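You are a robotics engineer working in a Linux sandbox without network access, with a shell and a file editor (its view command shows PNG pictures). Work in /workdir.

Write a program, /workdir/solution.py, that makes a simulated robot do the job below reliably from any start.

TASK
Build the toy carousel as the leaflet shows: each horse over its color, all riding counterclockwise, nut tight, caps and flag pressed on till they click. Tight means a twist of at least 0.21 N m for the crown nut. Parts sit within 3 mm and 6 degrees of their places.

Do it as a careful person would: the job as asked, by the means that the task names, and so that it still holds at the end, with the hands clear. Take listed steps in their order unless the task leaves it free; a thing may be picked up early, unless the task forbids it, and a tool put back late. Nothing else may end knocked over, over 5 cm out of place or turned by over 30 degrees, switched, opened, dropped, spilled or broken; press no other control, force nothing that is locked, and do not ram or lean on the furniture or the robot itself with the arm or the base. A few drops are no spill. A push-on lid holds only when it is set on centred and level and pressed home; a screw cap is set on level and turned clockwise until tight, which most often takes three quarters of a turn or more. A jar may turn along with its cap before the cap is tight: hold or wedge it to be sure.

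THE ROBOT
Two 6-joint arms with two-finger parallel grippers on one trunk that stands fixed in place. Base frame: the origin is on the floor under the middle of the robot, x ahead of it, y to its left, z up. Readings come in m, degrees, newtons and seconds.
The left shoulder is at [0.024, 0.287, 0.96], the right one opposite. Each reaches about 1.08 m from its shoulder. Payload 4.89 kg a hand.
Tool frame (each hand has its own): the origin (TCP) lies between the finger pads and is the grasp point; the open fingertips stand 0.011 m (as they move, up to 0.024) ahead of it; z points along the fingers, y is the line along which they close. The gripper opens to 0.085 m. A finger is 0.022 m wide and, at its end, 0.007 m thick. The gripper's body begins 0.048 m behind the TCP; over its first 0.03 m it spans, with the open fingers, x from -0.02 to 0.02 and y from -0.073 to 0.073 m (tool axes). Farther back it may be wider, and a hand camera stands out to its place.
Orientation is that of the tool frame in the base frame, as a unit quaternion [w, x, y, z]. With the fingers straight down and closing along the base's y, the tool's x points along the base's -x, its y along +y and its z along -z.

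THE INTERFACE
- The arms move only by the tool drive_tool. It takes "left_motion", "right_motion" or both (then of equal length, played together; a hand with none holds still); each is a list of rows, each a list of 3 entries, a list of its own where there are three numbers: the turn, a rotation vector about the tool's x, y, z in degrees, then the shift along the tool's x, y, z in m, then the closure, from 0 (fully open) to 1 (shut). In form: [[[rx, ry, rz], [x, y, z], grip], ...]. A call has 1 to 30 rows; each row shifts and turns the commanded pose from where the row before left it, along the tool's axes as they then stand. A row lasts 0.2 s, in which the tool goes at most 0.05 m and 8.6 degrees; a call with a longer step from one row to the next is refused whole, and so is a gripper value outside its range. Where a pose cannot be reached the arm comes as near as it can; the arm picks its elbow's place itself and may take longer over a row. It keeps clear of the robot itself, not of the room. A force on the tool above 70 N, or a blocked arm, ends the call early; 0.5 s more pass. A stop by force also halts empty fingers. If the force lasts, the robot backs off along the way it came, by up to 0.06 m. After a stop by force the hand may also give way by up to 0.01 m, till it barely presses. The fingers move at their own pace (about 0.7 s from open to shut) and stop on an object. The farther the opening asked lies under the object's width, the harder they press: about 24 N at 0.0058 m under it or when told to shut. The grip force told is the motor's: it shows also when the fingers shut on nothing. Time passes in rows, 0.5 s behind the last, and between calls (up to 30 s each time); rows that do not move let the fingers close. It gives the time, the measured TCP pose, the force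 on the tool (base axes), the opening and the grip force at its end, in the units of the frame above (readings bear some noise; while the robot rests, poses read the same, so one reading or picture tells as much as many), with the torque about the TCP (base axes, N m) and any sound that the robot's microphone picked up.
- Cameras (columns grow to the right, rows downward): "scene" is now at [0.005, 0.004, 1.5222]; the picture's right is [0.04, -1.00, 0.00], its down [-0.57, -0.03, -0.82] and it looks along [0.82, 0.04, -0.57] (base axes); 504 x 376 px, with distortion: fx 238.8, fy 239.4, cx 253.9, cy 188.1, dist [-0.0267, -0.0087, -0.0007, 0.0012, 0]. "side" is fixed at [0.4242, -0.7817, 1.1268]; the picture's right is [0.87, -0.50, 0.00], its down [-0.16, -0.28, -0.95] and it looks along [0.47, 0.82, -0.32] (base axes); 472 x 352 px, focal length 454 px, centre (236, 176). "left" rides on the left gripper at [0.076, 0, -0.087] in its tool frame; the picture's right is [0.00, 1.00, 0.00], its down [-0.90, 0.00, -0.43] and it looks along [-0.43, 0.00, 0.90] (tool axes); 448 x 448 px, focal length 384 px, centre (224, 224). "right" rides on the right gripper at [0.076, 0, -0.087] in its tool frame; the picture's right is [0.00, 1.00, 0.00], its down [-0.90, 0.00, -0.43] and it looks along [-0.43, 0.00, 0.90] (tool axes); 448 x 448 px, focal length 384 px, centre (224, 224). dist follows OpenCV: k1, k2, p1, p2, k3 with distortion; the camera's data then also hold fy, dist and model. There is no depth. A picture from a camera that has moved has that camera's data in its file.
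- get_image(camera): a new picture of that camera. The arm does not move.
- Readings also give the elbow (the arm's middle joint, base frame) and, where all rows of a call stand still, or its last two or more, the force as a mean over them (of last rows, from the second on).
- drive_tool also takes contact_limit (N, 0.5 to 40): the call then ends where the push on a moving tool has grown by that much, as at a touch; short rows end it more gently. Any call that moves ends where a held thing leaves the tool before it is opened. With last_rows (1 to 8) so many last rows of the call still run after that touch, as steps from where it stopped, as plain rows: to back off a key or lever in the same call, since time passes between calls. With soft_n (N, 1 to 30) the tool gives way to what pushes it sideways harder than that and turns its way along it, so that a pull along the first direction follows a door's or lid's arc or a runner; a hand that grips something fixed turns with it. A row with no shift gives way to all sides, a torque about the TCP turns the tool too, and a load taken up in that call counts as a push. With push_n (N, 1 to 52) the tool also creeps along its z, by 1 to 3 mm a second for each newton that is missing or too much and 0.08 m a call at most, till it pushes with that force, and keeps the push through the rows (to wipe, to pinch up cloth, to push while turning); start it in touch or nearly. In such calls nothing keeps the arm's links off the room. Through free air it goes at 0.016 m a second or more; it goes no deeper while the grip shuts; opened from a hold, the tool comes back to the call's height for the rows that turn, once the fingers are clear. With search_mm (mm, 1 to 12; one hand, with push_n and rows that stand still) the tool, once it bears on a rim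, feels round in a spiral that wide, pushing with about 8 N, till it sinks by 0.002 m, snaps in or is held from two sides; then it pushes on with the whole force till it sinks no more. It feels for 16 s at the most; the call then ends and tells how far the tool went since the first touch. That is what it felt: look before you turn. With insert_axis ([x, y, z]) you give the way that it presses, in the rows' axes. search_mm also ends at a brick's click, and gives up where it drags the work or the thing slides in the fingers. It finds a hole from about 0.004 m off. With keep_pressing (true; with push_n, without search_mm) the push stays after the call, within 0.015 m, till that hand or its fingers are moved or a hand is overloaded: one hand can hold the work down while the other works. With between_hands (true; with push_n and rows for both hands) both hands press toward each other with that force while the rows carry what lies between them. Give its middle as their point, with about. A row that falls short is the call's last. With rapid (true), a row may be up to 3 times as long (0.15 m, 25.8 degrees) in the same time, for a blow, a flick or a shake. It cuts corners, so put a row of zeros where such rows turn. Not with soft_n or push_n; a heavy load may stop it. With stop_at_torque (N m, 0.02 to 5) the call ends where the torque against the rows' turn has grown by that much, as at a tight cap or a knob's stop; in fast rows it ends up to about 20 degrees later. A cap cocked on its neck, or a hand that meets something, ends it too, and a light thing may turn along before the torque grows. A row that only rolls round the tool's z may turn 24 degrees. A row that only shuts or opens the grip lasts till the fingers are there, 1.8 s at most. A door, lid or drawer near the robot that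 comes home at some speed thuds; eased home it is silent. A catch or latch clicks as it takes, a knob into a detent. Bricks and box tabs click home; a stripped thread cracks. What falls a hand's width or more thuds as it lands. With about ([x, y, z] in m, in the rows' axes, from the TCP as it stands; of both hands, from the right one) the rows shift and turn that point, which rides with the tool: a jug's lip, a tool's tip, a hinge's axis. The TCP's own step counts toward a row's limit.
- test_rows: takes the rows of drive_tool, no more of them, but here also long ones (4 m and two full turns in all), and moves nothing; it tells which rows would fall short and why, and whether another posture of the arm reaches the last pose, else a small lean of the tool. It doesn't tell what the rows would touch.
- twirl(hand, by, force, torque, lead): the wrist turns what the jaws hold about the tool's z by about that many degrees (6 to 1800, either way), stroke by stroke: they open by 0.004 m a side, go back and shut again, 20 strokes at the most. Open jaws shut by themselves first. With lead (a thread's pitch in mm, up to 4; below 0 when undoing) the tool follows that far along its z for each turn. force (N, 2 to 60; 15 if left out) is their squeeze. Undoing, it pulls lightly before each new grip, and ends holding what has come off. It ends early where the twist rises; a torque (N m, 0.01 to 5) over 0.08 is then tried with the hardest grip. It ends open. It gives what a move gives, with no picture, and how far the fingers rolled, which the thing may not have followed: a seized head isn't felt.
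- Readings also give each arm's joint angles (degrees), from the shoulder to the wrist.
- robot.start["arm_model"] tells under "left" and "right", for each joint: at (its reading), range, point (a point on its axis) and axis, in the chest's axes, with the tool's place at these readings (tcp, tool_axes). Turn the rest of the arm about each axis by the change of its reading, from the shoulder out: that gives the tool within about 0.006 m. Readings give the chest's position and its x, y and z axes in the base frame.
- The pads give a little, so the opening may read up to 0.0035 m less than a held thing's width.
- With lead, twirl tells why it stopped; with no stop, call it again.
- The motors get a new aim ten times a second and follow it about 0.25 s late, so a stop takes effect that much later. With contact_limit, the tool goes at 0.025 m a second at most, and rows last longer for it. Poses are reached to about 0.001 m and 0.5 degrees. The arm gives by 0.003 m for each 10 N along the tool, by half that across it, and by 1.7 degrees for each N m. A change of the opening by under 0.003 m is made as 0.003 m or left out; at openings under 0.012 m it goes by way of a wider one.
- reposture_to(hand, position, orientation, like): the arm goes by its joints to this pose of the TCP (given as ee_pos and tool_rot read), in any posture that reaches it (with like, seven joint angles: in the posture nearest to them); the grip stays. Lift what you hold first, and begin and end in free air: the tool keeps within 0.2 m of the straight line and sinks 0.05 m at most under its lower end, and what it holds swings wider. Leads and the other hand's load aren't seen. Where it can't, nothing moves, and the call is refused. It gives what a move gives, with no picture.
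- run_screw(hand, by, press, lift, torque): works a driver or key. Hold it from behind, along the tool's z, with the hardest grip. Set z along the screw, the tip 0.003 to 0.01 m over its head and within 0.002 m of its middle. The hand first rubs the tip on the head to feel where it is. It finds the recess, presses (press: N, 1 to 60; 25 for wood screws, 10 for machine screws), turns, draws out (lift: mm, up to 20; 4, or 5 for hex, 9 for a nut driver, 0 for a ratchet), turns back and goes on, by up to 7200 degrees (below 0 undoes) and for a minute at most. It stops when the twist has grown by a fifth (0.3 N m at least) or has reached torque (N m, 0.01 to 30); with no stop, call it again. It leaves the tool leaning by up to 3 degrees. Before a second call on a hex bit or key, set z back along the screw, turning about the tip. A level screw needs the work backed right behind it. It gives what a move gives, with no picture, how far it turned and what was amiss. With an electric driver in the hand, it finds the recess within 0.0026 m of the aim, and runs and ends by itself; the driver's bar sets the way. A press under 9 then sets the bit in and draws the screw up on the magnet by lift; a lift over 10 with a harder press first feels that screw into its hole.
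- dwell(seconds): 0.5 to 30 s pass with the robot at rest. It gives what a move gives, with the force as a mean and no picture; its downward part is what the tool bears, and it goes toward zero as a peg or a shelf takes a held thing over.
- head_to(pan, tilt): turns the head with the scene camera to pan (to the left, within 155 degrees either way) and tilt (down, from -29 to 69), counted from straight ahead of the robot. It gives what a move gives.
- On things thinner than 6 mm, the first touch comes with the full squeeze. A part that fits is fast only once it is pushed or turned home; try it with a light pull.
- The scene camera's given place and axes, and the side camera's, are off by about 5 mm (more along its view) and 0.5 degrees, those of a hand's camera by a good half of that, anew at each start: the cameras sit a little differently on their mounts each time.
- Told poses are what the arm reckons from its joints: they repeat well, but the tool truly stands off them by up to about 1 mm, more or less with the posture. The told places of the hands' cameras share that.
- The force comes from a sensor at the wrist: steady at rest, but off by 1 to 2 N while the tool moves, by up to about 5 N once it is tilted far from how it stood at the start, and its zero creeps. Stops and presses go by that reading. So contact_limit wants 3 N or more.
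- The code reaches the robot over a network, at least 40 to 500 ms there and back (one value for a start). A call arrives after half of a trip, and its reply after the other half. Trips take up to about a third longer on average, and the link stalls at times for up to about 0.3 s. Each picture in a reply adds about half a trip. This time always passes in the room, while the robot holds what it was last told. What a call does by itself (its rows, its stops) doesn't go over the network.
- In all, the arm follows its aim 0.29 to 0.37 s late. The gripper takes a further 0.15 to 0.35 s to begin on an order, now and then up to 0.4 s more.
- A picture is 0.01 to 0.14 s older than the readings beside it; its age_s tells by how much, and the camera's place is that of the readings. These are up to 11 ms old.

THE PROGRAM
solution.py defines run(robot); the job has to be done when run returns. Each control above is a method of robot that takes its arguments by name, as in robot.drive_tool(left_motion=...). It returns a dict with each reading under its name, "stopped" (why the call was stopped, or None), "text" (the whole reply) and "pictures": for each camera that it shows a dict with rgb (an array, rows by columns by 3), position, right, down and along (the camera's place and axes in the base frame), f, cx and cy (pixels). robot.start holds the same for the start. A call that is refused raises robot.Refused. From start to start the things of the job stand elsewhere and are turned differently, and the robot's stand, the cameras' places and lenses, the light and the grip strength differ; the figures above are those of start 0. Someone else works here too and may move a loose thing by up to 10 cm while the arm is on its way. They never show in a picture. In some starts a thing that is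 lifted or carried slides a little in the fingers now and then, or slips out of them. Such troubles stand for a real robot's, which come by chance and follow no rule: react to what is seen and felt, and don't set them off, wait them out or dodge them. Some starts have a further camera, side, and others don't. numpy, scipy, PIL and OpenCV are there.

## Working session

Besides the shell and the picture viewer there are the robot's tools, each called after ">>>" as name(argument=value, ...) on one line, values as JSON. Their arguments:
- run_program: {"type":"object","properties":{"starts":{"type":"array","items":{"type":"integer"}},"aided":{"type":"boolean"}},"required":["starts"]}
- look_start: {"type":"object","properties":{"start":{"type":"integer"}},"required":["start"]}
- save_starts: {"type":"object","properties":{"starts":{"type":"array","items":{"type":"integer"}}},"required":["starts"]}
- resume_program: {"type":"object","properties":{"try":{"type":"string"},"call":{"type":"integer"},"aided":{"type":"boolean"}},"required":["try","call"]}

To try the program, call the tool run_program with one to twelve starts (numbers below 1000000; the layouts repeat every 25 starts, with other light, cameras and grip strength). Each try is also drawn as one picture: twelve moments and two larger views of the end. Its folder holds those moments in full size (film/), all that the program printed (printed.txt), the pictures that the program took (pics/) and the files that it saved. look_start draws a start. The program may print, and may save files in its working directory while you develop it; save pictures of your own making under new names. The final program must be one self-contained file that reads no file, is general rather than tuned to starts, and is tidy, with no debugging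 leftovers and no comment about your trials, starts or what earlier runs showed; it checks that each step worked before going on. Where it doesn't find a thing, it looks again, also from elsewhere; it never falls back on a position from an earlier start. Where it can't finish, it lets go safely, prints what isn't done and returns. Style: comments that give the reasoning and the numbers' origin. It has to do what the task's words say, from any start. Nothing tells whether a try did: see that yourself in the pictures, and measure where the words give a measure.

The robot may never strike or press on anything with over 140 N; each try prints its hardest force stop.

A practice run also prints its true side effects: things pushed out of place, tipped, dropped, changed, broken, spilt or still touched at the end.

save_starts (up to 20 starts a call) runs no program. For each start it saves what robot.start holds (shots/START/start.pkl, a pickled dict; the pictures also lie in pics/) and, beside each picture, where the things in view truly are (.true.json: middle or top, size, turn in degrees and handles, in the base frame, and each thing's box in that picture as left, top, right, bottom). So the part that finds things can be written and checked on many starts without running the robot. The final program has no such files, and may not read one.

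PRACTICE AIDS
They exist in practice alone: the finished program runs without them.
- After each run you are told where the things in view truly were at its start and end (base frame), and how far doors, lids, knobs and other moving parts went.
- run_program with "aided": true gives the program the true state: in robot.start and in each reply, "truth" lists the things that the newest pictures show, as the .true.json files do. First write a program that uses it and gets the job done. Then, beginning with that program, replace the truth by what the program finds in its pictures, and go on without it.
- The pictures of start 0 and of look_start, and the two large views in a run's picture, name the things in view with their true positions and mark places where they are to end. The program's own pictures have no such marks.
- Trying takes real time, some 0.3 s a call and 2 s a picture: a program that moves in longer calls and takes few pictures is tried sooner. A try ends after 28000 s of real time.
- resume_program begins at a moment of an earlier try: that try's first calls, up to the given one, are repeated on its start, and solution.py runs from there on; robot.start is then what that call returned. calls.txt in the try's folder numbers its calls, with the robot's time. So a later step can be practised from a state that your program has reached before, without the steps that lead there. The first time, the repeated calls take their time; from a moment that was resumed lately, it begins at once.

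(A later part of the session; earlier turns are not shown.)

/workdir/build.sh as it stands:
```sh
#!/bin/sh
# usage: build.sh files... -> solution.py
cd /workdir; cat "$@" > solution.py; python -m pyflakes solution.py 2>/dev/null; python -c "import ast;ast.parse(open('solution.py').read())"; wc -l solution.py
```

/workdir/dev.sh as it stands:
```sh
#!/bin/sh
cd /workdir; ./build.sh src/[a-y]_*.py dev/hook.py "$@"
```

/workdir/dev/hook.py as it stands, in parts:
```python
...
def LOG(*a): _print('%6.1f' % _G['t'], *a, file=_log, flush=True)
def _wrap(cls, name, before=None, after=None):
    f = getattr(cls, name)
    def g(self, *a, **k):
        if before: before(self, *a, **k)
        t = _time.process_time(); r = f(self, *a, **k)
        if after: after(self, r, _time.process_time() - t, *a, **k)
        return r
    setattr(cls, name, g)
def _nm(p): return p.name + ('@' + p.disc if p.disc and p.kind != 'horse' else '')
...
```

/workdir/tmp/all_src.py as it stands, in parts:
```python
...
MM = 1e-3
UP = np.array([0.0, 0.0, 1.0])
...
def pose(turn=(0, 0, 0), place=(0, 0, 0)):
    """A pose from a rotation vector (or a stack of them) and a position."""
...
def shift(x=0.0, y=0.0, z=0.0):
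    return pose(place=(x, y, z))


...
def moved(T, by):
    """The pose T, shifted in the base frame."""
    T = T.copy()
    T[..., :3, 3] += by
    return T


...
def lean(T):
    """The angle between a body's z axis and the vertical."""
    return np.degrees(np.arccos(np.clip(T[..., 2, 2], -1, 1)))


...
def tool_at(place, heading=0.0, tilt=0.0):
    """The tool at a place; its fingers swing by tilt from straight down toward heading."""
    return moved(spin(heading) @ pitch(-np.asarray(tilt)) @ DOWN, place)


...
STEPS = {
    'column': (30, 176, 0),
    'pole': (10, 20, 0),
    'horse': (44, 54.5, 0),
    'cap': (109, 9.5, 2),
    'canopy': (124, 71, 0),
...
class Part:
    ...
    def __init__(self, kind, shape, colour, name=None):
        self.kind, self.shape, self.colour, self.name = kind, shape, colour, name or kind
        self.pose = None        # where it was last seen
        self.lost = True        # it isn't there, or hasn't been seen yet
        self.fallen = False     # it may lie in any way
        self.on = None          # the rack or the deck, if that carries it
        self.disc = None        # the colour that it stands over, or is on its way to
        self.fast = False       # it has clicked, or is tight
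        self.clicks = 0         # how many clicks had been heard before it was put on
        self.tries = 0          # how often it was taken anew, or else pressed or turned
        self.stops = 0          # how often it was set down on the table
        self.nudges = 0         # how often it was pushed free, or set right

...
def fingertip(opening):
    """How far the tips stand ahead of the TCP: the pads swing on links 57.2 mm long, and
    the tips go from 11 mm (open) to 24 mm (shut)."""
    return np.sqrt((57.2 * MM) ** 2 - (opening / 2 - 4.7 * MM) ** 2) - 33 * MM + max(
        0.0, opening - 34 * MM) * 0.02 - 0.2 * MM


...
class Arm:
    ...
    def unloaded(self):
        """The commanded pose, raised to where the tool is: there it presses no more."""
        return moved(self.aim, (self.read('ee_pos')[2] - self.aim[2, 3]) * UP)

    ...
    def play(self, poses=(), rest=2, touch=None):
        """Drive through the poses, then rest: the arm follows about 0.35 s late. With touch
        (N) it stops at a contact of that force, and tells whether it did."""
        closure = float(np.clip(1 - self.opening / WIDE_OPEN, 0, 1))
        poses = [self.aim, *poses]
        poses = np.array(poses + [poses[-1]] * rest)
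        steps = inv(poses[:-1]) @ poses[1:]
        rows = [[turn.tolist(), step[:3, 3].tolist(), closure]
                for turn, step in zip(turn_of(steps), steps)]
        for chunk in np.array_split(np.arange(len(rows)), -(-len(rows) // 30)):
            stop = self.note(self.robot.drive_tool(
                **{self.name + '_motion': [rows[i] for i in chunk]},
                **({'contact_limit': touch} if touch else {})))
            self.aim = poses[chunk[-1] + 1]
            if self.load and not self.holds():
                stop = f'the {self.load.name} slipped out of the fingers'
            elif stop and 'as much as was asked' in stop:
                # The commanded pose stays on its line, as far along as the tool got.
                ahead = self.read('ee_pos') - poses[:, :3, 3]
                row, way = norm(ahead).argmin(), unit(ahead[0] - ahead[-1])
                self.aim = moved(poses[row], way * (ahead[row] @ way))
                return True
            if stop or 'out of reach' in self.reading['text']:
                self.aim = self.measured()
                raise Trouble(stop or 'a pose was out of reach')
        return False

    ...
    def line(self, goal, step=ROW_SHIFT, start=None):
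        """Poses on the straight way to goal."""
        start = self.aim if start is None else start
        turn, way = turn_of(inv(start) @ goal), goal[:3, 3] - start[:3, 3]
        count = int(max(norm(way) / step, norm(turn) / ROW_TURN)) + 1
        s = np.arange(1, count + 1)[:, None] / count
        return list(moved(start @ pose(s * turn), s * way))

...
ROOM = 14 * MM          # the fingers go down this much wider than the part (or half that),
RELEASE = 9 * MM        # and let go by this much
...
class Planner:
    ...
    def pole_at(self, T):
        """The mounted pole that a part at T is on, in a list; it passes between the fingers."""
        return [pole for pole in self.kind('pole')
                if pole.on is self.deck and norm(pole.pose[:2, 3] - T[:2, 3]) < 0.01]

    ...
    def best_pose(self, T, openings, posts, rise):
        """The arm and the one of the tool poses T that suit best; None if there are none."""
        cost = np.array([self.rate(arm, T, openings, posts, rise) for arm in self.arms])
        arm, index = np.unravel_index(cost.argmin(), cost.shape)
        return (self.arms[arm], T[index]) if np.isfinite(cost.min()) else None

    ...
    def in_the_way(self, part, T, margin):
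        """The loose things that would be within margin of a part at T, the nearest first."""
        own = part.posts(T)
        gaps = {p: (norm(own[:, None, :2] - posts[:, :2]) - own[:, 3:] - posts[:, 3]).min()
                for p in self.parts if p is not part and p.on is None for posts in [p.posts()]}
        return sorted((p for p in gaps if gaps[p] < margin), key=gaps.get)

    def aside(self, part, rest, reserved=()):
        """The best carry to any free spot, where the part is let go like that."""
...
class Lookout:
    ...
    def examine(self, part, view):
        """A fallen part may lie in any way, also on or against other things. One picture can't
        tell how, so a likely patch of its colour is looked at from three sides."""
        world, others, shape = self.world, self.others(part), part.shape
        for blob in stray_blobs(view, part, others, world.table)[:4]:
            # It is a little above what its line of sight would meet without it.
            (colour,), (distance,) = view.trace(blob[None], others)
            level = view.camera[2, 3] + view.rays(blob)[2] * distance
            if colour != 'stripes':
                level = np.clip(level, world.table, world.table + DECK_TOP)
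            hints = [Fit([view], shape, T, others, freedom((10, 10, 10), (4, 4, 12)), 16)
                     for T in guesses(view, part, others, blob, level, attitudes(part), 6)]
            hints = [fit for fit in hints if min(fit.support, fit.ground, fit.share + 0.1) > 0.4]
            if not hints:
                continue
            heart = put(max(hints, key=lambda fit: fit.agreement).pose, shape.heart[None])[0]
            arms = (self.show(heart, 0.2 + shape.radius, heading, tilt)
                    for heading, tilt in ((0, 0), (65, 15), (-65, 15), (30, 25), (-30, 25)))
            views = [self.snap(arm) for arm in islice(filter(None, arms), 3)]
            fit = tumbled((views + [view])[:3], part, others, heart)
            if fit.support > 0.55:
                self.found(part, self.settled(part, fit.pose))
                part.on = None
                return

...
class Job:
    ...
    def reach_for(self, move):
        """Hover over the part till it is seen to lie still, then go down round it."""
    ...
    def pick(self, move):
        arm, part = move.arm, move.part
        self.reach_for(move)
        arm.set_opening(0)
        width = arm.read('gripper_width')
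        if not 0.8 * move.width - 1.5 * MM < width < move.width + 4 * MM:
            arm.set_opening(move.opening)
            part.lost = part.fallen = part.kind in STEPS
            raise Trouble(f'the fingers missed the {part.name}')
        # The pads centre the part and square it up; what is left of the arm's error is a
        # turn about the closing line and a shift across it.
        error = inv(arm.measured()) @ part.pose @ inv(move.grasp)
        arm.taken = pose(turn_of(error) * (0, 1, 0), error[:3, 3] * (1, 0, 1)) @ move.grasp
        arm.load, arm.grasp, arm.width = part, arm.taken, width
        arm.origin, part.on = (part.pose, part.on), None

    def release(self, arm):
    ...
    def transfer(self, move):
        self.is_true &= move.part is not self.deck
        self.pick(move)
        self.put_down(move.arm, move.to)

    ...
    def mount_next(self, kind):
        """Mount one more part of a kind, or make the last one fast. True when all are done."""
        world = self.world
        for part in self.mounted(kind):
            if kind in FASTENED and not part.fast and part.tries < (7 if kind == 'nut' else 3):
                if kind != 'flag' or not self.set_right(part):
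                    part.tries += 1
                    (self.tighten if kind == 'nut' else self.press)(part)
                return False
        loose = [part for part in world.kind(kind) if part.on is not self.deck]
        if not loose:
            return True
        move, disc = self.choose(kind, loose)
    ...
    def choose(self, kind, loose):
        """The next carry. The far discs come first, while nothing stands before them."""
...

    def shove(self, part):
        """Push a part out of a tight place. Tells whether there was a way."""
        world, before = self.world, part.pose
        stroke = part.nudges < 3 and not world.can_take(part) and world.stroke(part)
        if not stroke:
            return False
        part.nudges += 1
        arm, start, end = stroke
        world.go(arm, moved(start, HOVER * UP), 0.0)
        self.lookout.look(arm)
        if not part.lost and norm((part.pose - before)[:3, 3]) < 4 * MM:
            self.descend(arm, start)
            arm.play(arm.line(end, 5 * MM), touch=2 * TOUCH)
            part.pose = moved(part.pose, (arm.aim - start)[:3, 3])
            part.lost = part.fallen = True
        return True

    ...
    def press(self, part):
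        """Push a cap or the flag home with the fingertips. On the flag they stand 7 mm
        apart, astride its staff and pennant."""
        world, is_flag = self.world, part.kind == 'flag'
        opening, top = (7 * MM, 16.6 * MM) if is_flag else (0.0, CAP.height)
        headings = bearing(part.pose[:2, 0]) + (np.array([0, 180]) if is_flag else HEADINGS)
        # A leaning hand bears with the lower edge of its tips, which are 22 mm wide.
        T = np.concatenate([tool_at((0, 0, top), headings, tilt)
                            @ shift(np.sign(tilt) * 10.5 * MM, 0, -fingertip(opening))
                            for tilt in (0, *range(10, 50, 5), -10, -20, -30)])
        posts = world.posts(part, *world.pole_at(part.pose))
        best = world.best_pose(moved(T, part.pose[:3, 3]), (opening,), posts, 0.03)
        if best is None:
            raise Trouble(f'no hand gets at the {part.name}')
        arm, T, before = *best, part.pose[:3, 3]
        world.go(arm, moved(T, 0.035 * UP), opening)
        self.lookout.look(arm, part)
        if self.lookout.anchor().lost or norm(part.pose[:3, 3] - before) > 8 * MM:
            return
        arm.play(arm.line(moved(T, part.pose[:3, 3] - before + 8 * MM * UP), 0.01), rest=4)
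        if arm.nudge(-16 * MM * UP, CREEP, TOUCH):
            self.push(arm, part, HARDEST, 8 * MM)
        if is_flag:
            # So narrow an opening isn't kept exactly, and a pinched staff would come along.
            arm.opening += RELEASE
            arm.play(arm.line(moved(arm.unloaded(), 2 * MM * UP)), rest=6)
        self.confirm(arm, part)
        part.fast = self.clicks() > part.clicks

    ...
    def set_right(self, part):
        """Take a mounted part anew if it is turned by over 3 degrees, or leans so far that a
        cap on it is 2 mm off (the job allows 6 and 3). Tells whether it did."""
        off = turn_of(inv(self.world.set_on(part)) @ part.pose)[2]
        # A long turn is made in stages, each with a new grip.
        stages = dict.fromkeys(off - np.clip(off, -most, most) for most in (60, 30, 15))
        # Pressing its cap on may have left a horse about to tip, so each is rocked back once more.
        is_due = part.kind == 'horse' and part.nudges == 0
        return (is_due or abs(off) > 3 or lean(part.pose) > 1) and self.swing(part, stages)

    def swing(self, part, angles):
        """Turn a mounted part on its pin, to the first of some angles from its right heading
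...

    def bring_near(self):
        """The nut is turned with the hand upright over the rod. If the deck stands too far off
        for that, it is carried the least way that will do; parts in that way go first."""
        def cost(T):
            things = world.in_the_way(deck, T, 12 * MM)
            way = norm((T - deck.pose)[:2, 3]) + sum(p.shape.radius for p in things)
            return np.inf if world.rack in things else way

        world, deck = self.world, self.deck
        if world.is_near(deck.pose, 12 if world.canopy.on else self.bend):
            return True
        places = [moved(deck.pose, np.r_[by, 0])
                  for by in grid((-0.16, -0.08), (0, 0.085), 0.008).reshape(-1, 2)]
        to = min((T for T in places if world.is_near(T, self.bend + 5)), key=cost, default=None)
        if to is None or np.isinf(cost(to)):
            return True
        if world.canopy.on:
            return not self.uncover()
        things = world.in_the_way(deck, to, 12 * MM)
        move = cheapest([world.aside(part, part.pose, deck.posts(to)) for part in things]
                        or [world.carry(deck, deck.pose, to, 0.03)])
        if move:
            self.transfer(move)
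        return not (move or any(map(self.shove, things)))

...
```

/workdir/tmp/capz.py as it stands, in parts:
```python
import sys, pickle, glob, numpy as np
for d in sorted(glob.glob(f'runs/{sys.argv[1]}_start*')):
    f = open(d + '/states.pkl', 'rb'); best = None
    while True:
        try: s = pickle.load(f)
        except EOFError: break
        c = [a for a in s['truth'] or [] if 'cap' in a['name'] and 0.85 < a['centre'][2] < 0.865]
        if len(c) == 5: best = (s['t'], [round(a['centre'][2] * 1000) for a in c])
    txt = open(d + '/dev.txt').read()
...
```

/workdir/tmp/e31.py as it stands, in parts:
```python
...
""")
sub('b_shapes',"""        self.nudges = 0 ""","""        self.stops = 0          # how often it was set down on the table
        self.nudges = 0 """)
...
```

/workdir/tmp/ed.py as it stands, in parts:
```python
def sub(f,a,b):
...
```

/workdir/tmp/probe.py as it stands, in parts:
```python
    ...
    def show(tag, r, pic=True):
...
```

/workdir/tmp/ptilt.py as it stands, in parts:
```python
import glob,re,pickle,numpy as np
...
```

View /workdir/tmp/a.png

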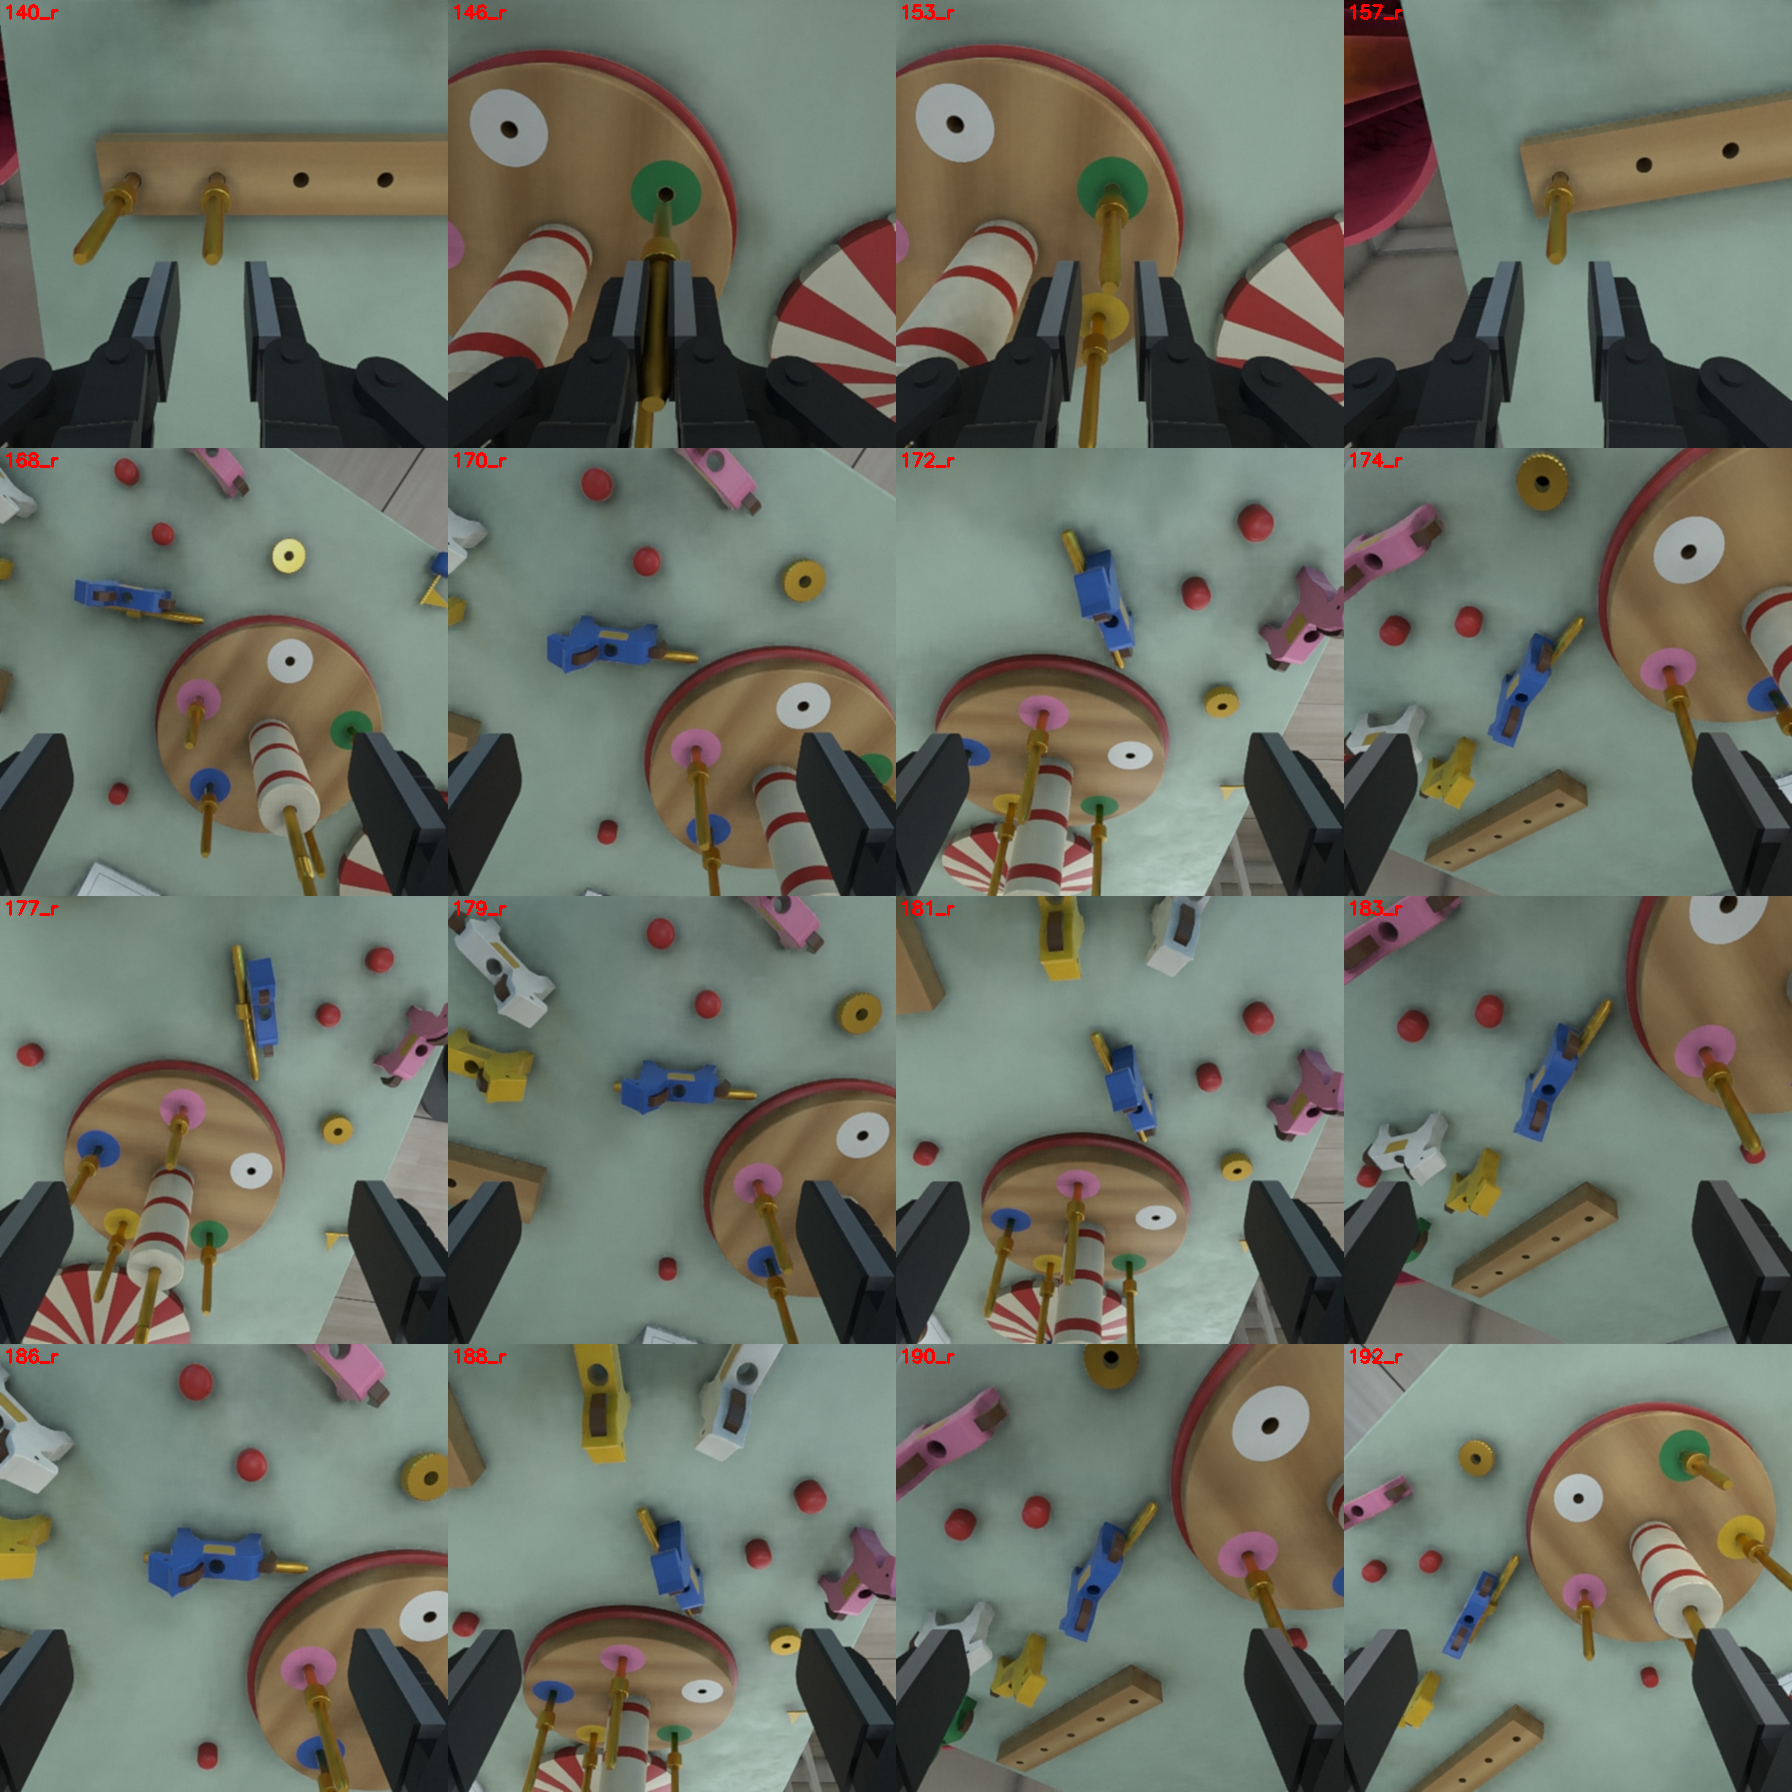

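```bash
cd /workdir; cp -r src src_v10; cat tmp/ed.py; cd tmp; cat > e50.py <<'E'
from ed import *
sub('b_shapes', """        self.stops = 0          # how often it was set down on the table
""", """        self.misses = 0         # how often in a row it was reached for in vain
        self.stops = 0          # how often it was set down on the table
""")
sub('f_look', """            arms = (self.show(heart, 0.2 + shape.radius, heading, tilt)
""", """            # Every other try looks from more steeply above, in case something stands before it.
            arms = (self.show(heart, 0.2 + shape.radius, heading, tilt - 25 * (part.misses % 2))
""")
sub('g_job', """        arm, part = move.arm, move.part
        self.reach_for(move)
""", """        arm, part = move.arm, move.part
        part.misses += 1
        self.reach_for(move)
""")
sub('g_job', """        arm.origin, part.on = (part.pose, part.on), None
""", """        arm.origin, part.on, part.misses = (part.pose, part.on), None, 0
""")
sub('g_job', """(7 if kind == 'nut' else 3)""", """(7 if kind == 'nut' else 4)""")
sub('g_job', """            return True
        move, disc = self.choose(kind, loose)
""", """            return True
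        if any(self.lay_bare(part) for part in loose if part.misses > 1 and part.on is None):
            return False
        move, disc = self.choose(kind, loose)
""")
sub('g_job', """    def shove(self, part):
""", """    def lay_bare(self, part):
        \"\"\"A part that is missed again and again may be half hidden by what it lies against,
        so that is taken away. Tells whether it was.\"\"\"
        world, was = self.world, part.pose
        # How it lies is in doubt, so for this plan it counts as sunk into the table.
        part.pose = moved(was, (world.table - part.posts()[:, 2].max()) * UP)
        move = next(filter(None, (world.aside(thing, thing.pose)
                                  for thing in world.in_the_way(part, was, 0.025)
                                  if thing.kind in STEPS)), None)
        if move is None:
            part.pose = was
            return False
        part.lost, part.fallen, part.misses = True, True, 0
        self.transfer(move)
        return True

    def shove(self, part):
""")
sub('g_job', """        # A leaning hand bears with the lower edge of its tips, which are 22 mm wide.
        T = np.concatenate([tool_at((0, 0, top), headings, tilt)
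                            @ shift(np.sign(tilt) * 10.5 * MM, 0, -fingertip(opening))
                            for tilt in (0, *range(10, 50, 5), -10, -20, -30)])
        posts = world.posts(part, *world.pole_at(part.pose))
        best = world.best_pose(moved(T, part.pose[:3, 3]), (opening,), posts, 0.03)
        if best is None:
""", """        # The tips are 22 mm wide; those of a leaning hand bear on one half of the dome.
        T = np.array([tool_at(part.pose[:3, 3] + top * UP, headings, tilt)
                      @ shift(np.sign(tilt) * 10.5 * MM, 0, -fingertip(opening))
                      for tilt in (0, *range(10, 50, 5), -10, -20, -30)])
        posts, best = world.posts(part, *world.pole_at(part.pose)), None
        if not is_flag:
            # Pressed aslant, a cap tips its loose pole and may jam, so that is the last resort.
            best = world.best_pose(T[0], (opening,), posts, 0.03)
            if best is None and self.ask_nearer():
                return
        best = best or world.best_pose(np.concatenate(T), (opening,), posts, 0.03)
        if best is None:
""")
sub('g_job', """        if is_flag:
            # So narrow an opening isn't kept exactly, and a pinched staff would come along.
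            arm.opening += RELEASE
            arm.play(arm.line(moved(arm.unloaded(), 2 * MM * UP)), rest=6)
""", """        if is_flag:
            # So narrow an opening isn't kept exactly, and a pinched staff would come along.
            arm.opening += RELEASE
        arm.play(arm.line(moved(arm.unloaded(), 2 * MM * UP)), rest=6)
""")
sub('g_job', """        return (is_due or abs(off) > 3 or lean(part.pose) > 1) and self.swing(part, stages)
""", """        is_off = abs(off) > 3 or lean(part.pose) > 1
        return (is_due or is_off) and self.swing(part, stages) or is_off and self.ask_nearer()
""")
sub('g_job', """    def bring_near(self):
""", """    def ask_nearer(self):
        \"\"\"Have the deck brought so near that an upright hand gets over its far poles too,
        which takes 40 degrees of bend over the rod. False if that was asked for before.\"\"\"
        before, self.bend = self.bend, max(self.bend, 40)
        return before < self.bend

    def bring_near(self):
""")
E
python e50.py; cd ..; cat > dev/nopush.py <<'E'


# ---- DEV: the first cap is not pushed while held ----
_push0 = Job.push
def _push(self, arm, part, most, travel):
    if most == 20 and not _G.get('skipped'):
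        _G['skipped'] = True; LOG('SKIPPED PUSH'); return
    _push0(self, arm, part, most, travel)
Job.push = _push
_wrap(Job, 'ask_nearer', after=lambda s, r, dt: LOG('ASK NEARER', r))
_wrap(Job, 'lay_bare', lambda s, p: LOG('LAY BARE', _nm(p)), lambda s, r, dt, p: LOG('LAID BARE', r))
_wrap(Planner, 'make_room', after=lambda s, r, dt, p: LOG('MAKE ROOM', _nm(p), r and (_nm(r.part), r.to[:3, 3] / MM), '%.0fs' % dt))
E
./build.sh src/[a-y]_*.py; python tmp/lint.py; ./dev.sh dev/nopush.py
```

```text
def sub(f,a,b):
    f='/workdir/src/'+f+'.py'; s=open(f).read(); assert s.count(a)==1,(f,a,s.count(a)); open(f,'w').write(s.replace(a,b))
def between(f,a,b,new):
    f='/workdir/src/'+f+'.py'; s=open(f).read(); assert s.count(a)==1,(f,a,s.count(a)); i=s.index(a); j=s.index(b,i); open(f,'w').write(s[:i]+new+s[j:])
2440 solution.py
unused def run
unused local edges {'eye'}
2527 solution.py
```

>>> run_program(starts=[162,166,120,148,152,113], aided=true)

```text
start 162: the program ran to its end; ended at 1489 s after 643 calls; force stops 0; side effects: none; picture: runs/050_start162/film.png
truly, at the start (base frame, m): carousel deck middle [0.871, -0.097, 0.843], turned 178.0 degrees; center column middle [0.69, -0.099, 0.792], turned -116.0 degrees; horse pole middle [0.945, -0.248, 0.799], turned -170.0 degrees; carousel horse middle [0.813, -0.354, 0.772], turned -110.0 degrees; horse pole middle [0.953, -0.295, 0.799], turned -170.0 degrees; carousel horse middle [0.885, -0.265, 0.772], turned -81.0 degrees; horse pole middle [0.962, -0.343, 0.799], turned -170.0 degrees; carousel horse middle [0.754, -0.432, 0.772], turned 107.0 degrees; horse pole middle [0.97, -0.39, 0.799], turned -170.0 degrees; carousel horse middle [0.843, -0.488, 0.772], turned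 -74.0 degrees; horse pole middle [0.978, -0.437, 0.799], turned -170.0 degrees; carousel horse middle [0.896, -0.425, 0.772], turned 92.0 degrees; striped canopy middle [0.912, 0.176, 0.768], turned 13.0 degrees; pole cap middle [0.751, -0.317, 0.748], turned -89.0 degrees; pole cap middle [0.761, -0.517, 0.748], turned 93.0 degrees; pole cap middle [0.72, -0.563, 0.748], turned 113.0 degrees
truly, at the end (base frame, m): carousel deck middle [0.831, -0.12, 0.843], turned 171.0 degrees; center column middle [0.83, -0.12, 0.822], turned -125.0 degrees; horse pole middle [0.902, -0.108, 0.804], turned -122.0 degrees; carousel horse middle [0.842, -0.048, 0.816], turned 170.0 degrees; horse pole middle [0.864, -0.184, 0.804], turned 175.0 degrees; carousel horse middle [0.766, -0.088, 0.816], turned -117.0 degrees; horse pole middle [0.842, -0.049, 0.804], turned -140.0 degrees; carousel horse middle [0.781, -0.171, 0.816], turned -45.0 degrees; horse pole middle [0.78, -0.171, 0.804], turned -153.0 degrees; carousel horse middle [0.864, -0.184, 0.816], turned 27.0 degrees; horse pole middle [0.767, -0.088, 0.804], turned -150.0 degrees; carousel horse middle [0.902, -0.108, 0.816], turned 99.0 degrees; striped canopy middle [0.831, -0.12, 0.892], turned -51.0 degrees; crown nut middle [0.831, -0.12, 0.926], turned -127.0 degrees; carousel flag middle [0.823, -0.119, 0.958], turned 171.0 degrees
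Trouble: the white horse slipped out of the fingers
Trouble: the white horse slipped out of the fingers
Trouble: the fingers missed the cap

start 166: the program ran to its end; ended at 1300 s after 568 calls; force stops 0; side effects: none; picture: runs/050_start166/film.png
truly, at the start (base frame, m): carousel deck middle [0.793, 0.064, 0.843], turned 1.0 degrees; center column middle [0.754, 0.468, 0.792], turned 122.0 degrees; horse pole middle [0.893, -0.182, 0.799], turned -174.0 degrees; carousel horse middle [0.623, -0.094, 0.772], turned -105.0 degrees; horse pole middle [0.898, -0.23, 0.799], turned -174.0 degrees; carousel horse middle [0.754, -0.098, 0.772], turned -88.0 degrees; horse pole middle [0.903, -0.277, 0.799], turned -174.0 degrees; carousel horse middle [0.786, -0.228, 0.772], turned 94.0 degrees; horse pole middle [0.907, -0.325, 0.799], turned -174.0 degrees; carousel horse middle [0.804, -0.365, 0.772], turned -98.0 degrees; horse pole middle [0.912, -0.373, 0.799], turned -174.0 degrees; carousel horse middle [0.72, -0.229, 0.772], turned 65.0 degrees; striped canopy middle [0.849, 0.311, 0.768], turned -95.0 degrees; pole cap middle [0.726, -0.308, 0.748], turned -35.0 degrees; pole cap middle [0.664, -0.149, 0.748], turned 0.0 degrees; pole cap middle [0.928, -0.026, 0.748], turned 107.0 degrees
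truly, at the end (base frame, m): carousel deck middle [0.793, 0.064, 0.843], turned 1.0 degrees; center column middle [0.794, 0.063, 0.822], turned 71.0 degrees; carousel horse middle [0.795, -0.008, 0.816], turned 1.0 degrees; carousel horse middle [0.863, 0.043, 0.816], turned 72.0 degrees; horse pole middle [0.795, -0.008, 0.804], turned -150.0 degrees; carousel horse middle [0.75, 0.121, 0.816], turned -143.0 degrees; horse pole middle [0.725, 0.04, 0.804], turned -141.0 degrees; carousel horse middle [0.726, 0.041, 0.816], turned -72.0 degrees; striped canopy middle [0.793, 0.064, 0.892], turned -109.0 degrees; crown nut middle [0.793, 0.064, 0.926], turned 65.0 degrees; carousel flag middle [0.802, 0.064, 0.958], turned 0.0 degrees

start 120: the program ran to its end; ended at 1575 s after 561 calls; force stops 0; side effects: none; picture: runs/050_start120/film.png
truly, at the start (base frame, m): carousel deck middle [0.849, 0.065, 0.843], turned -108.0 degrees; center column middle [0.66, 0.375, 0.792], turned 107.0 degrees; horse pole middle [0.903, -0.137, 0.799], turned -172.0 degrees; carousel horse middle [0.624, -0.081, 0.772], turned -90.0 degrees; horse pole middle [0.91, -0.185, 0.799], turned -172.0 degrees; carousel horse middle [0.765, -0.191, 0.772], turned -90.0 degrees; horse pole middle [0.917, -0.232, 0.799], turned -172.0 degrees; carousel horse middle [0.674, -0.226, 0.772], turned 109.0 degrees; horse pole middle [0.924, -0.28, 0.799], turned -172.0 degrees; carousel horse middle [0.844, -0.389, 0.772], turned -96.0 degrees; horse pole middle [0.931, -0.327, 0.799], turned -172.0 degrees; carousel horse middle [0.744, -0.283, 0.772], turned 93.0 degrees; striped canopy middle [0.86, 0.345, 0.768], turned -165.0 degrees; pole cap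 middle [0.639, -0.402, 0.748], turned -64.0 degrees; pole cap middle [0.784, -0.348, 0.748], turned 161.0 degrees; pole cap middle [0.675, 0.057, 0.748], turned 68.0 degrees
truly, at the end (base frame, m): carousel deck middle [0.805, 0.08, 0.843], turned -107.0 degrees; center column middle [0.805, 0.08, 0.822], turned 70.0 degrees; carousel horse middle [0.737, 0.101, 0.816], turned -107.0 degrees; horse pole middle [0.849, 0.023, 0.804], turned -122.0 degrees; carousel horse middle [0.764, 0.021, 0.816], turned -36.0 degrees; horse pole middle [0.804, 0.152, 0.804], turned -118.0 degrees; carousel horse middle [0.849, 0.023, 0.816], turned 37.0 degrees; horse pole middle [0.764, 0.021, 0.804], turned -156.0 degrees; carousel horse middle [0.874, 0.104, 0.817], turned 109.0 degrees; horse pole middle [0.737, 0.101, 0.804], turned -150.0 degrees; carousel horse middle [0.804, 0.152, 0.816], turned -179.0 degrees; striped canopy middle [0.806, 0.08, 0.892], turned 180.0 degrees; pole cap middle [0.764, 0.021, 0.857], turned 164.0 degrees; crown nut middle [0.805, 0.08, 0.926], turned -24.0 degrees; carousel flag middle [0.803, 0.072, 0.958], turned -106.0 degrees

start 148: the program ran to its end; ended at 1381 s after 573 calls; force stops 0; side effects: none; picture: runs/050_start148/film.png
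truly, at the start (base frame, m): carousel deck middle [0.861, -0.116, 0.843], turned 8.0 degrees; center column middle [0.632, -0.187, 0.792], turned -174.0 degrees; horse pole middle [0.953, -0.292, 0.799], turned -154.0 degrees; carousel horse middle [0.693, -0.343, 0.772], turned -59.0 degrees; horse pole middle [0.975, -0.335, 0.799], turned -154.0 degrees; carousel horse middle [0.862, -0.294, 0.772], turned -103.0 degrees; horse pole middle [0.996, -0.378, 0.799], turned -154.0 degrees; carousel horse middle [0.787, -0.336, 0.772], turned 87.0 degrees; horse pole middle [1.017, -0.421, 0.799], turned -154.0 degrees; carousel horse middle [0.845, -0.509, 0.772], turned -95.0 degrees; horse pole middle [1.038, -0.464, 0.799], turned -154.0 degrees; carousel horse middle [0.794, -0.448, 0.772], turned 94.0 degrees; striped canopy middle [0.854, 0.244, 0.768], turned 114.0 degrees; pole cap middle [0.662, -0.062, 0.748], turned 59.0 degrees; pole cap middle [0.704, -0.225, 0.748], turned -77.0 degrees; pole cap middle [0.72, -0.467, 0.748], turned -5.0 degrees
truly, at the end (base frame, m): carousel deck middle [0.825, -0.132, 0.843], turned 7.0 degrees; center column middle [0.825, -0.132, 0.822], turned 172.0 degrees; horse pole middle [0.896, -0.145, 0.804], turned -131.0 degrees; carousel horse middle [0.835, -0.203, 0.817], turned 8.0 degrees; horse pole middle [0.859, -0.069, 0.804], turned -150.0 degrees; carousel horse middle [0.897, -0.145, 0.816], turned 80.0 degrees; horse pole middle [0.835, -0.204, 0.804], turned -144.0 degrees; carousel horse middle [0.86, -0.068, 0.816], turned 152.0 degrees; horse pole middle [0.775, -0.08, 0.804], turned -136.0 degrees; carousel horse middle [0.775, -0.08, 0.816], turned -136.0 degrees; horse pole middle [0.76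, -0.164, 0.804], turned -132.0 degrees; carousel horse middle [0.761, -0.164, 0.817], turned -64.0 degrees; striped canopy middle [0.826, -0.133, 0.892], turned 63.0 degrees; pole cap middle [0.775, -0.081, 0.857], turned 115.0 degrees; crown nut middle [0.825, -0.132, 0.926], turned -117.0 degrees; carousel flag middle [0.834, -0.131, 0.958], turned 7.0 degrees

start 152: the program ran to its end; ended at 1377 s after 596 calls; force stops 0; side effects: none; picture: runs/050_start152/film.png
truly, at the start (base frame, m): carousel deck middle [0.848, 0.045, 0.843], turned 0.0 degrees; center column middle [0.651, 0.037, 0.792], turned 39.0 degrees; horse pole middle [0.928, -0.139, 0.799], turned 179.0 degrees; carousel horse middle [0.704, -0.144, 0.772], turned -106.0 degrees; horse pole middle [0.927, -0.187, 0.799], turned 179.0 degrees; carousel horse middle [0.808, -0.132, 0.772], turned -96.0 degrees; horse pole middle [0.926, -0.235, 0.799], turned 179.0 degrees; carousel horse middle [0.739, -0.263, 0.772], turned 76.0 degrees; horse pole middle [0.925, -0.283, 0.799], turned 179.0 degrees; carousel horse middle [0.803, -0.35, 0.772], turned -81.0 degrees; horse pole middle [0.924, -0.331, 0.799], turned 179.0 degrees; carousel horse middle [0.864, -0.293, 0.772], turned 69.0 degrees; striped canopy middle [0.826, 0.373, 0.768], turned 115.0 degrees; pole cap middle [0.652, -0.055, 0.748], turned -124.0 degrees; pole cap middle [0.636, -0.338, 0.748], turned -84.0 degrees; pole cap middle [0.989, -0.094, 0.748], turned 178.0 degrees
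truly, at the end (base frame, m): carousel deck middle [0.807, 0.07, 0.843], turned 7.0 degrees; center column middle [0.807, 0.069, 0.822], turned 41.0 degrees; carousel horse middle [0.816, -0.002, 0.816], turned 6.0 degrees; horse pole middle [0.742, 0.039, 0.804], turned -146.0 degrees; carousel horse middle [0.878, 0.056, 0.816], turned 78.0 degrees; horse pole middle [0.816, -0.002, 0.804], turned -142.0 degrees; carousel horse middle [0.758, 0.123, 0.816], turned -137.0 degrees; carousel horse middle [0.742, 0.039, 0.816], turned -65.0 degrees; striped canopy middle [0.807, 0.07, 0.892], turned 92.0 degrees; crown nut middle [0.807, 0.07, 0.926], turned 31.0 degrees; carousel flag middle [0.816, 0.071, 0.958], turned 9.0 degrees

start 113: the program ran to its end; ended at 1487 s after 639 calls; force stops 0; side effects: none; picture: runs/050_start113/film.png
truly, at the start (base frame, m): carousel deck middle [0.866, -0.039, 0.843], turned -79.0 degrees; center column middle [0.626, 0.004, 0.792], turned -152.0 degrees; horse pole middle [0.926, -0.264, 0.799], turned 176.0 degrees; carousel horse middle [0.634, -0.239, 0.772], turned -123.0 degrees; horse pole middle [0.923, -0.312, 0.799], turned 176.0 degrees; carousel horse middle [0.721, -0.276, 0.772], turned -59.0 degrees; horse pole middle [0.92, -0.36, 0.799], turned 176.0 degrees; carousel horse middle [0.777, -0.431, 0.772], turned 113.0 degrees; horse pole middle [0.917, -0.408, 0.799], turned 176.0 degrees; carousel horse middle [0.843, -0.468, 0.772], turned -74.0 degrees; horse pole middle [0.914, -0.456, 0.799], turned 176.0 degrees; carousel horse middle [0.777, -0.3, 0.772], turned 95.0 degrees; striped canopy middle [0.847, 0.267, 0.768], turned -177.0 degrees; pole cap middle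 [0.687, -0.134, 0.748], turned -128.0 degrees; pole cap middle [0.858, -0.403, 0.748], turned 47.0 degrees; pole cap middle [0.617, -0.387, 0.748], turned -62.0 degrees
truly, at the end (base frame, m): carousel deck middle [0.795, -0.056, 0.843], turned -79.0 degrees; center column middle [0.796, -0.056, 0.822], turned -161.0 degrees; carousel horse middle [0.725, -0.071, 0.816], turned -79.0 degrees; carousel horse middle [0.788, -0.127, 0.816], turned -7.0 degrees; horse pole middle [0.787, -0.128, 0.804], turned -158.0 degrees; carousel horse middle [0.861, -0.086, 0.816], turned 65.0 degrees; carousel horse middle [0.844, -0.003, 0.816], turned 137.0 degrees; horse pole middle [0.725, -0.071, 0.804], turned -147.0 degrees; carousel horse middle [0.76, 0.007, 0.816], turned -151.0 degrees; striped canopy middle [0.796, -0.056, 0.892], turned 134.0 degrees; crown nut middle [0.795, -0.056, 0.926], turned 149.0 degrees; carousel flag middle [0.797, -0.064, 0.958], turned -79.0 degrees
Trouble: the nut slipped out of the fingers
```

```bash
cd /workdir; for s in 162 166 120 148 152 113; do echo == $s; grep -E "SKIPPED|ASK|PRESS|PUT DOWN deck|LAY|PRINT" runs/050_start$s/dev.txt | cut -c1-150; done; python tmp/ptilt.py | grep "^050"; python tmp/chk.py 050; python tmp/lean.py 050;  python tmp/capz.py 050
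```

```text
== 162
 491.5 PRINT Trouble: the white horse slipped out of the fingers
 571.3 PRINT Trouble: the white horse slipped out of the fingers
 730.4 SKIPPED PUSH
 734.6 PRESS cap@white
 734.6 ASK NEARER True
 745.9   PUT DOWN deck [ 830.3 -121.1  739.3]
 756.8 PRESS cap@white
 756.8 ASK NEARER False
 761.2 PRESS cap@white
 882.2 PRINT Trouble: the fingers missed the cap
1463.1 PRESS flag
== 166
 543.4 SKIPPED PUSH
 547.4 PRESS cap@blue
1271.5 PRESS flag
== 120
 656.5 SKIPPED PUSH
 662.0 PRESS cap@green
 662.0 ASK NEARER True
 677.4   PUT DOWN deck [809.7  80.4 740.9]
 691.0 PRESS cap@green
1542.5 PRESS flag
== 148
 565.6 SKIPPED PUSH
 570.1 PRESS cap@blue
 570.1 ASK NEARER True
 581.9   PUT DOWN deck [ 830.2 -131.   740.5]
 593.3 PRESS cap@blue
1351.4 PRESS flag
== 152
 558.4 SKIPPED PUSH
 562.5 PRESS cap@blue
 562.5 ASK NEARER True
 581.7   PUT DOWN deck [806.2  70.  739.5]
 592.5 PRESS cap@blue
 597.5 PRESS cap@blue
 775.9 PRESS cap@white
1345.9 PRESS flag
== 113
  91.9   PUT DOWN deck [850.5 -39.8 741. ]
 525.9 SKIPPED PUSH
 530.2 PRESS cap@yellow
 530.2 ASK NEARER True
 542.8   PUT DOWN deck [799.7 -55.9 739.5]
 554.0 PRESS cap@yellow
 934.8 PRINT Trouble: the nut slipped out of the fingers
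1454.0 PRESS flag
050_start113 BAD cap:3/5 col 1/-1/t0 | pol 1/-0/t0 | hor 1/-1/t0 y0 | cap 1/-0/t0 | can 1/0/t0 | nut 0/0/t0 | fla 0/0/t0 y0 ['Trouble: the nut slipped out of the fingers']
050_start120 BAD cap:3/5 col 0/-1/t0 | pol 1/-0/t1 | hor 1/-1/t1 y-1 | cap 1/1/t1 | can 1/0/t0 | nut 0/0/t0 | fla 0/0/t0 y1 
050_start148 BAD cap:4/5 col 0/-1/t0 | pol 2/-0/t0 | hor 2/-1/t0 y1 | cap 2/1/t0 | can 1/0/t0 | nut 0/0/t0 | fla 1/0/t0 y0 
050_start152 BAD cap:4/5 col 1/-1/t0 | pol 1/-0/t0 | hor 1/-1/t0 y-1 | cap 1/-0/t0 | can 0/0/t0 | nut 0/0/t0 | fla 1/0/t0 y2 
050_start162 BAD cap:4/5 col 1/-1/t0 | pol 1/-0/t0 | hor 1/-1/t0 y-1 | cap 1/-0/t0 | can 0/0/t0 | nut 0/0/t0 | fla 0/0/t0 y0 ['Trouble: the white horse slipped out of the fingers', 'Trouble: the fingers missed the cap']
050_start166 BAD cap:3/5 col 1/-1/t0 | pol 1/-0/t0 | hor 1/-1/t0 y-1 | cap 1/-0/t0 | can 0/0/t0 | nut 0/0/t0 | fla 1/0/t0 y-1 
050_start113 pink 0 0 0 1 [0.9 0.4] None
050_start113 blue 0 0 0 1 [1.2 0.7] [ 0.8 -0.4]
050_start113 yellow 2 0 0 1 [ 0.2 -0.5] [ 0.7 -0.5]
050_start113 green 1 0 0 1 [-0.2 -0.2] [ 0.3 -0.2]
050_start113 white 3 0 0 1 [-0.4 -0.1] None
050_start120 pink 0 0 0 1 [-0.7  0.8] None
050_start120 blue 0 0 0 1 [-0.2  0.2] [0.3 0.2]
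050_start120 yellow 2 0 0 1 [ 0.3 -0. ] [ 0.8 -0. ]
050_start120 green 0 0 1 1 [-0.3 -1.1] [ 0.2 -1.1]
050_start120 white 0 0 0 1 [-0.8 -0. ] None
050_start148 pink 0 0 0 1 [0.8 0.3] [ 1.2 -0.7]
050_start148 blue 0 0 0 1 [ 0.5 -1.2] [ 0.8 -0.2]
050_start148 yellow 0 0 0 1 [-0.1 -0.9] None
050_start148 green 1 0 0 1 [ 0.6 -0.1] [1.8 0.6]
050_start148 white 0 0 0 1 [1.5 0.5] [ 1.5 -0.4]
050_start152 pink 0 0 0 1 [-0.3 -0.6] [ 0.2 -0.6]
050_start152 blue 0 0 0 1 [-0.7 -0.4] [-0.2 -0.4]
050_start152 yellow 0 0 0 1 [-0.6 -0.1] [-0.1 -0.1]
050_start152 green 2 0 0 1 [-0.8 -0.2] None
050_start152 white 0 0 0 1 [ 0.1 -0. ] [ 0.6 -0. ]
050_start162 pink 0 0 0 1 [-0.1 -0.8] [0.2 0.2]
050_start162 blue 1 0 0 1 [ 0.5 -0.4] [0.5 0.4]
050_start162 yellow 0 0 0 1 [0.2 0.6] None
050_start162 green 0 0 0 1 [-0.2 -0. ] [ 0.3 -0. ]
050_start162 white 0 0 0 1 [ 0.2 -0. ] [ 0.7 -0. ]
050_start166 pink 0 0 0 1 [ 0.2 -0. ] [ 0.7 -0. ]
050_start166 blue 0 0 0 1 [-0.1 -1.1] [ 0.1 -0.1]
050_start166 yellow 0 0 0 1 [-1.1 -0.4] None
050_start166 green 0 0 0 1 [-0.5  0.6] None
050_start166 white 0 0 0 1 [-0.6  1.2] [ 0.6 -0.1]
[((True, 0, 0, 0), 22), ((True, 0, 0, 1), 1), ((True, 1, 0, 0), 3), ((True, 2, 0, 0), 3), ((True, 3, 0, 0), 1)]
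runs/050_start113 None PRESS cap 2 PRESS flag 1 snaps 6 pops 0
runs/050_start120 None PRESS cap 2 PRESS flag 1 snaps 6 pops 0
runs/050_start148 None PRESS cap 2 PRESS flag 1 snaps 6 pops 0
runs/050_start152 None PRESS cap 4 PRESS flag 1 snaps 6 pops 0
runs/050_start162 None PRESS cap 3 PRESS flag 1 snaps 6 pops 0
runs/050_start166 None PRESS cap 1 PRESS flag 1 snaps 6 pops 0
```

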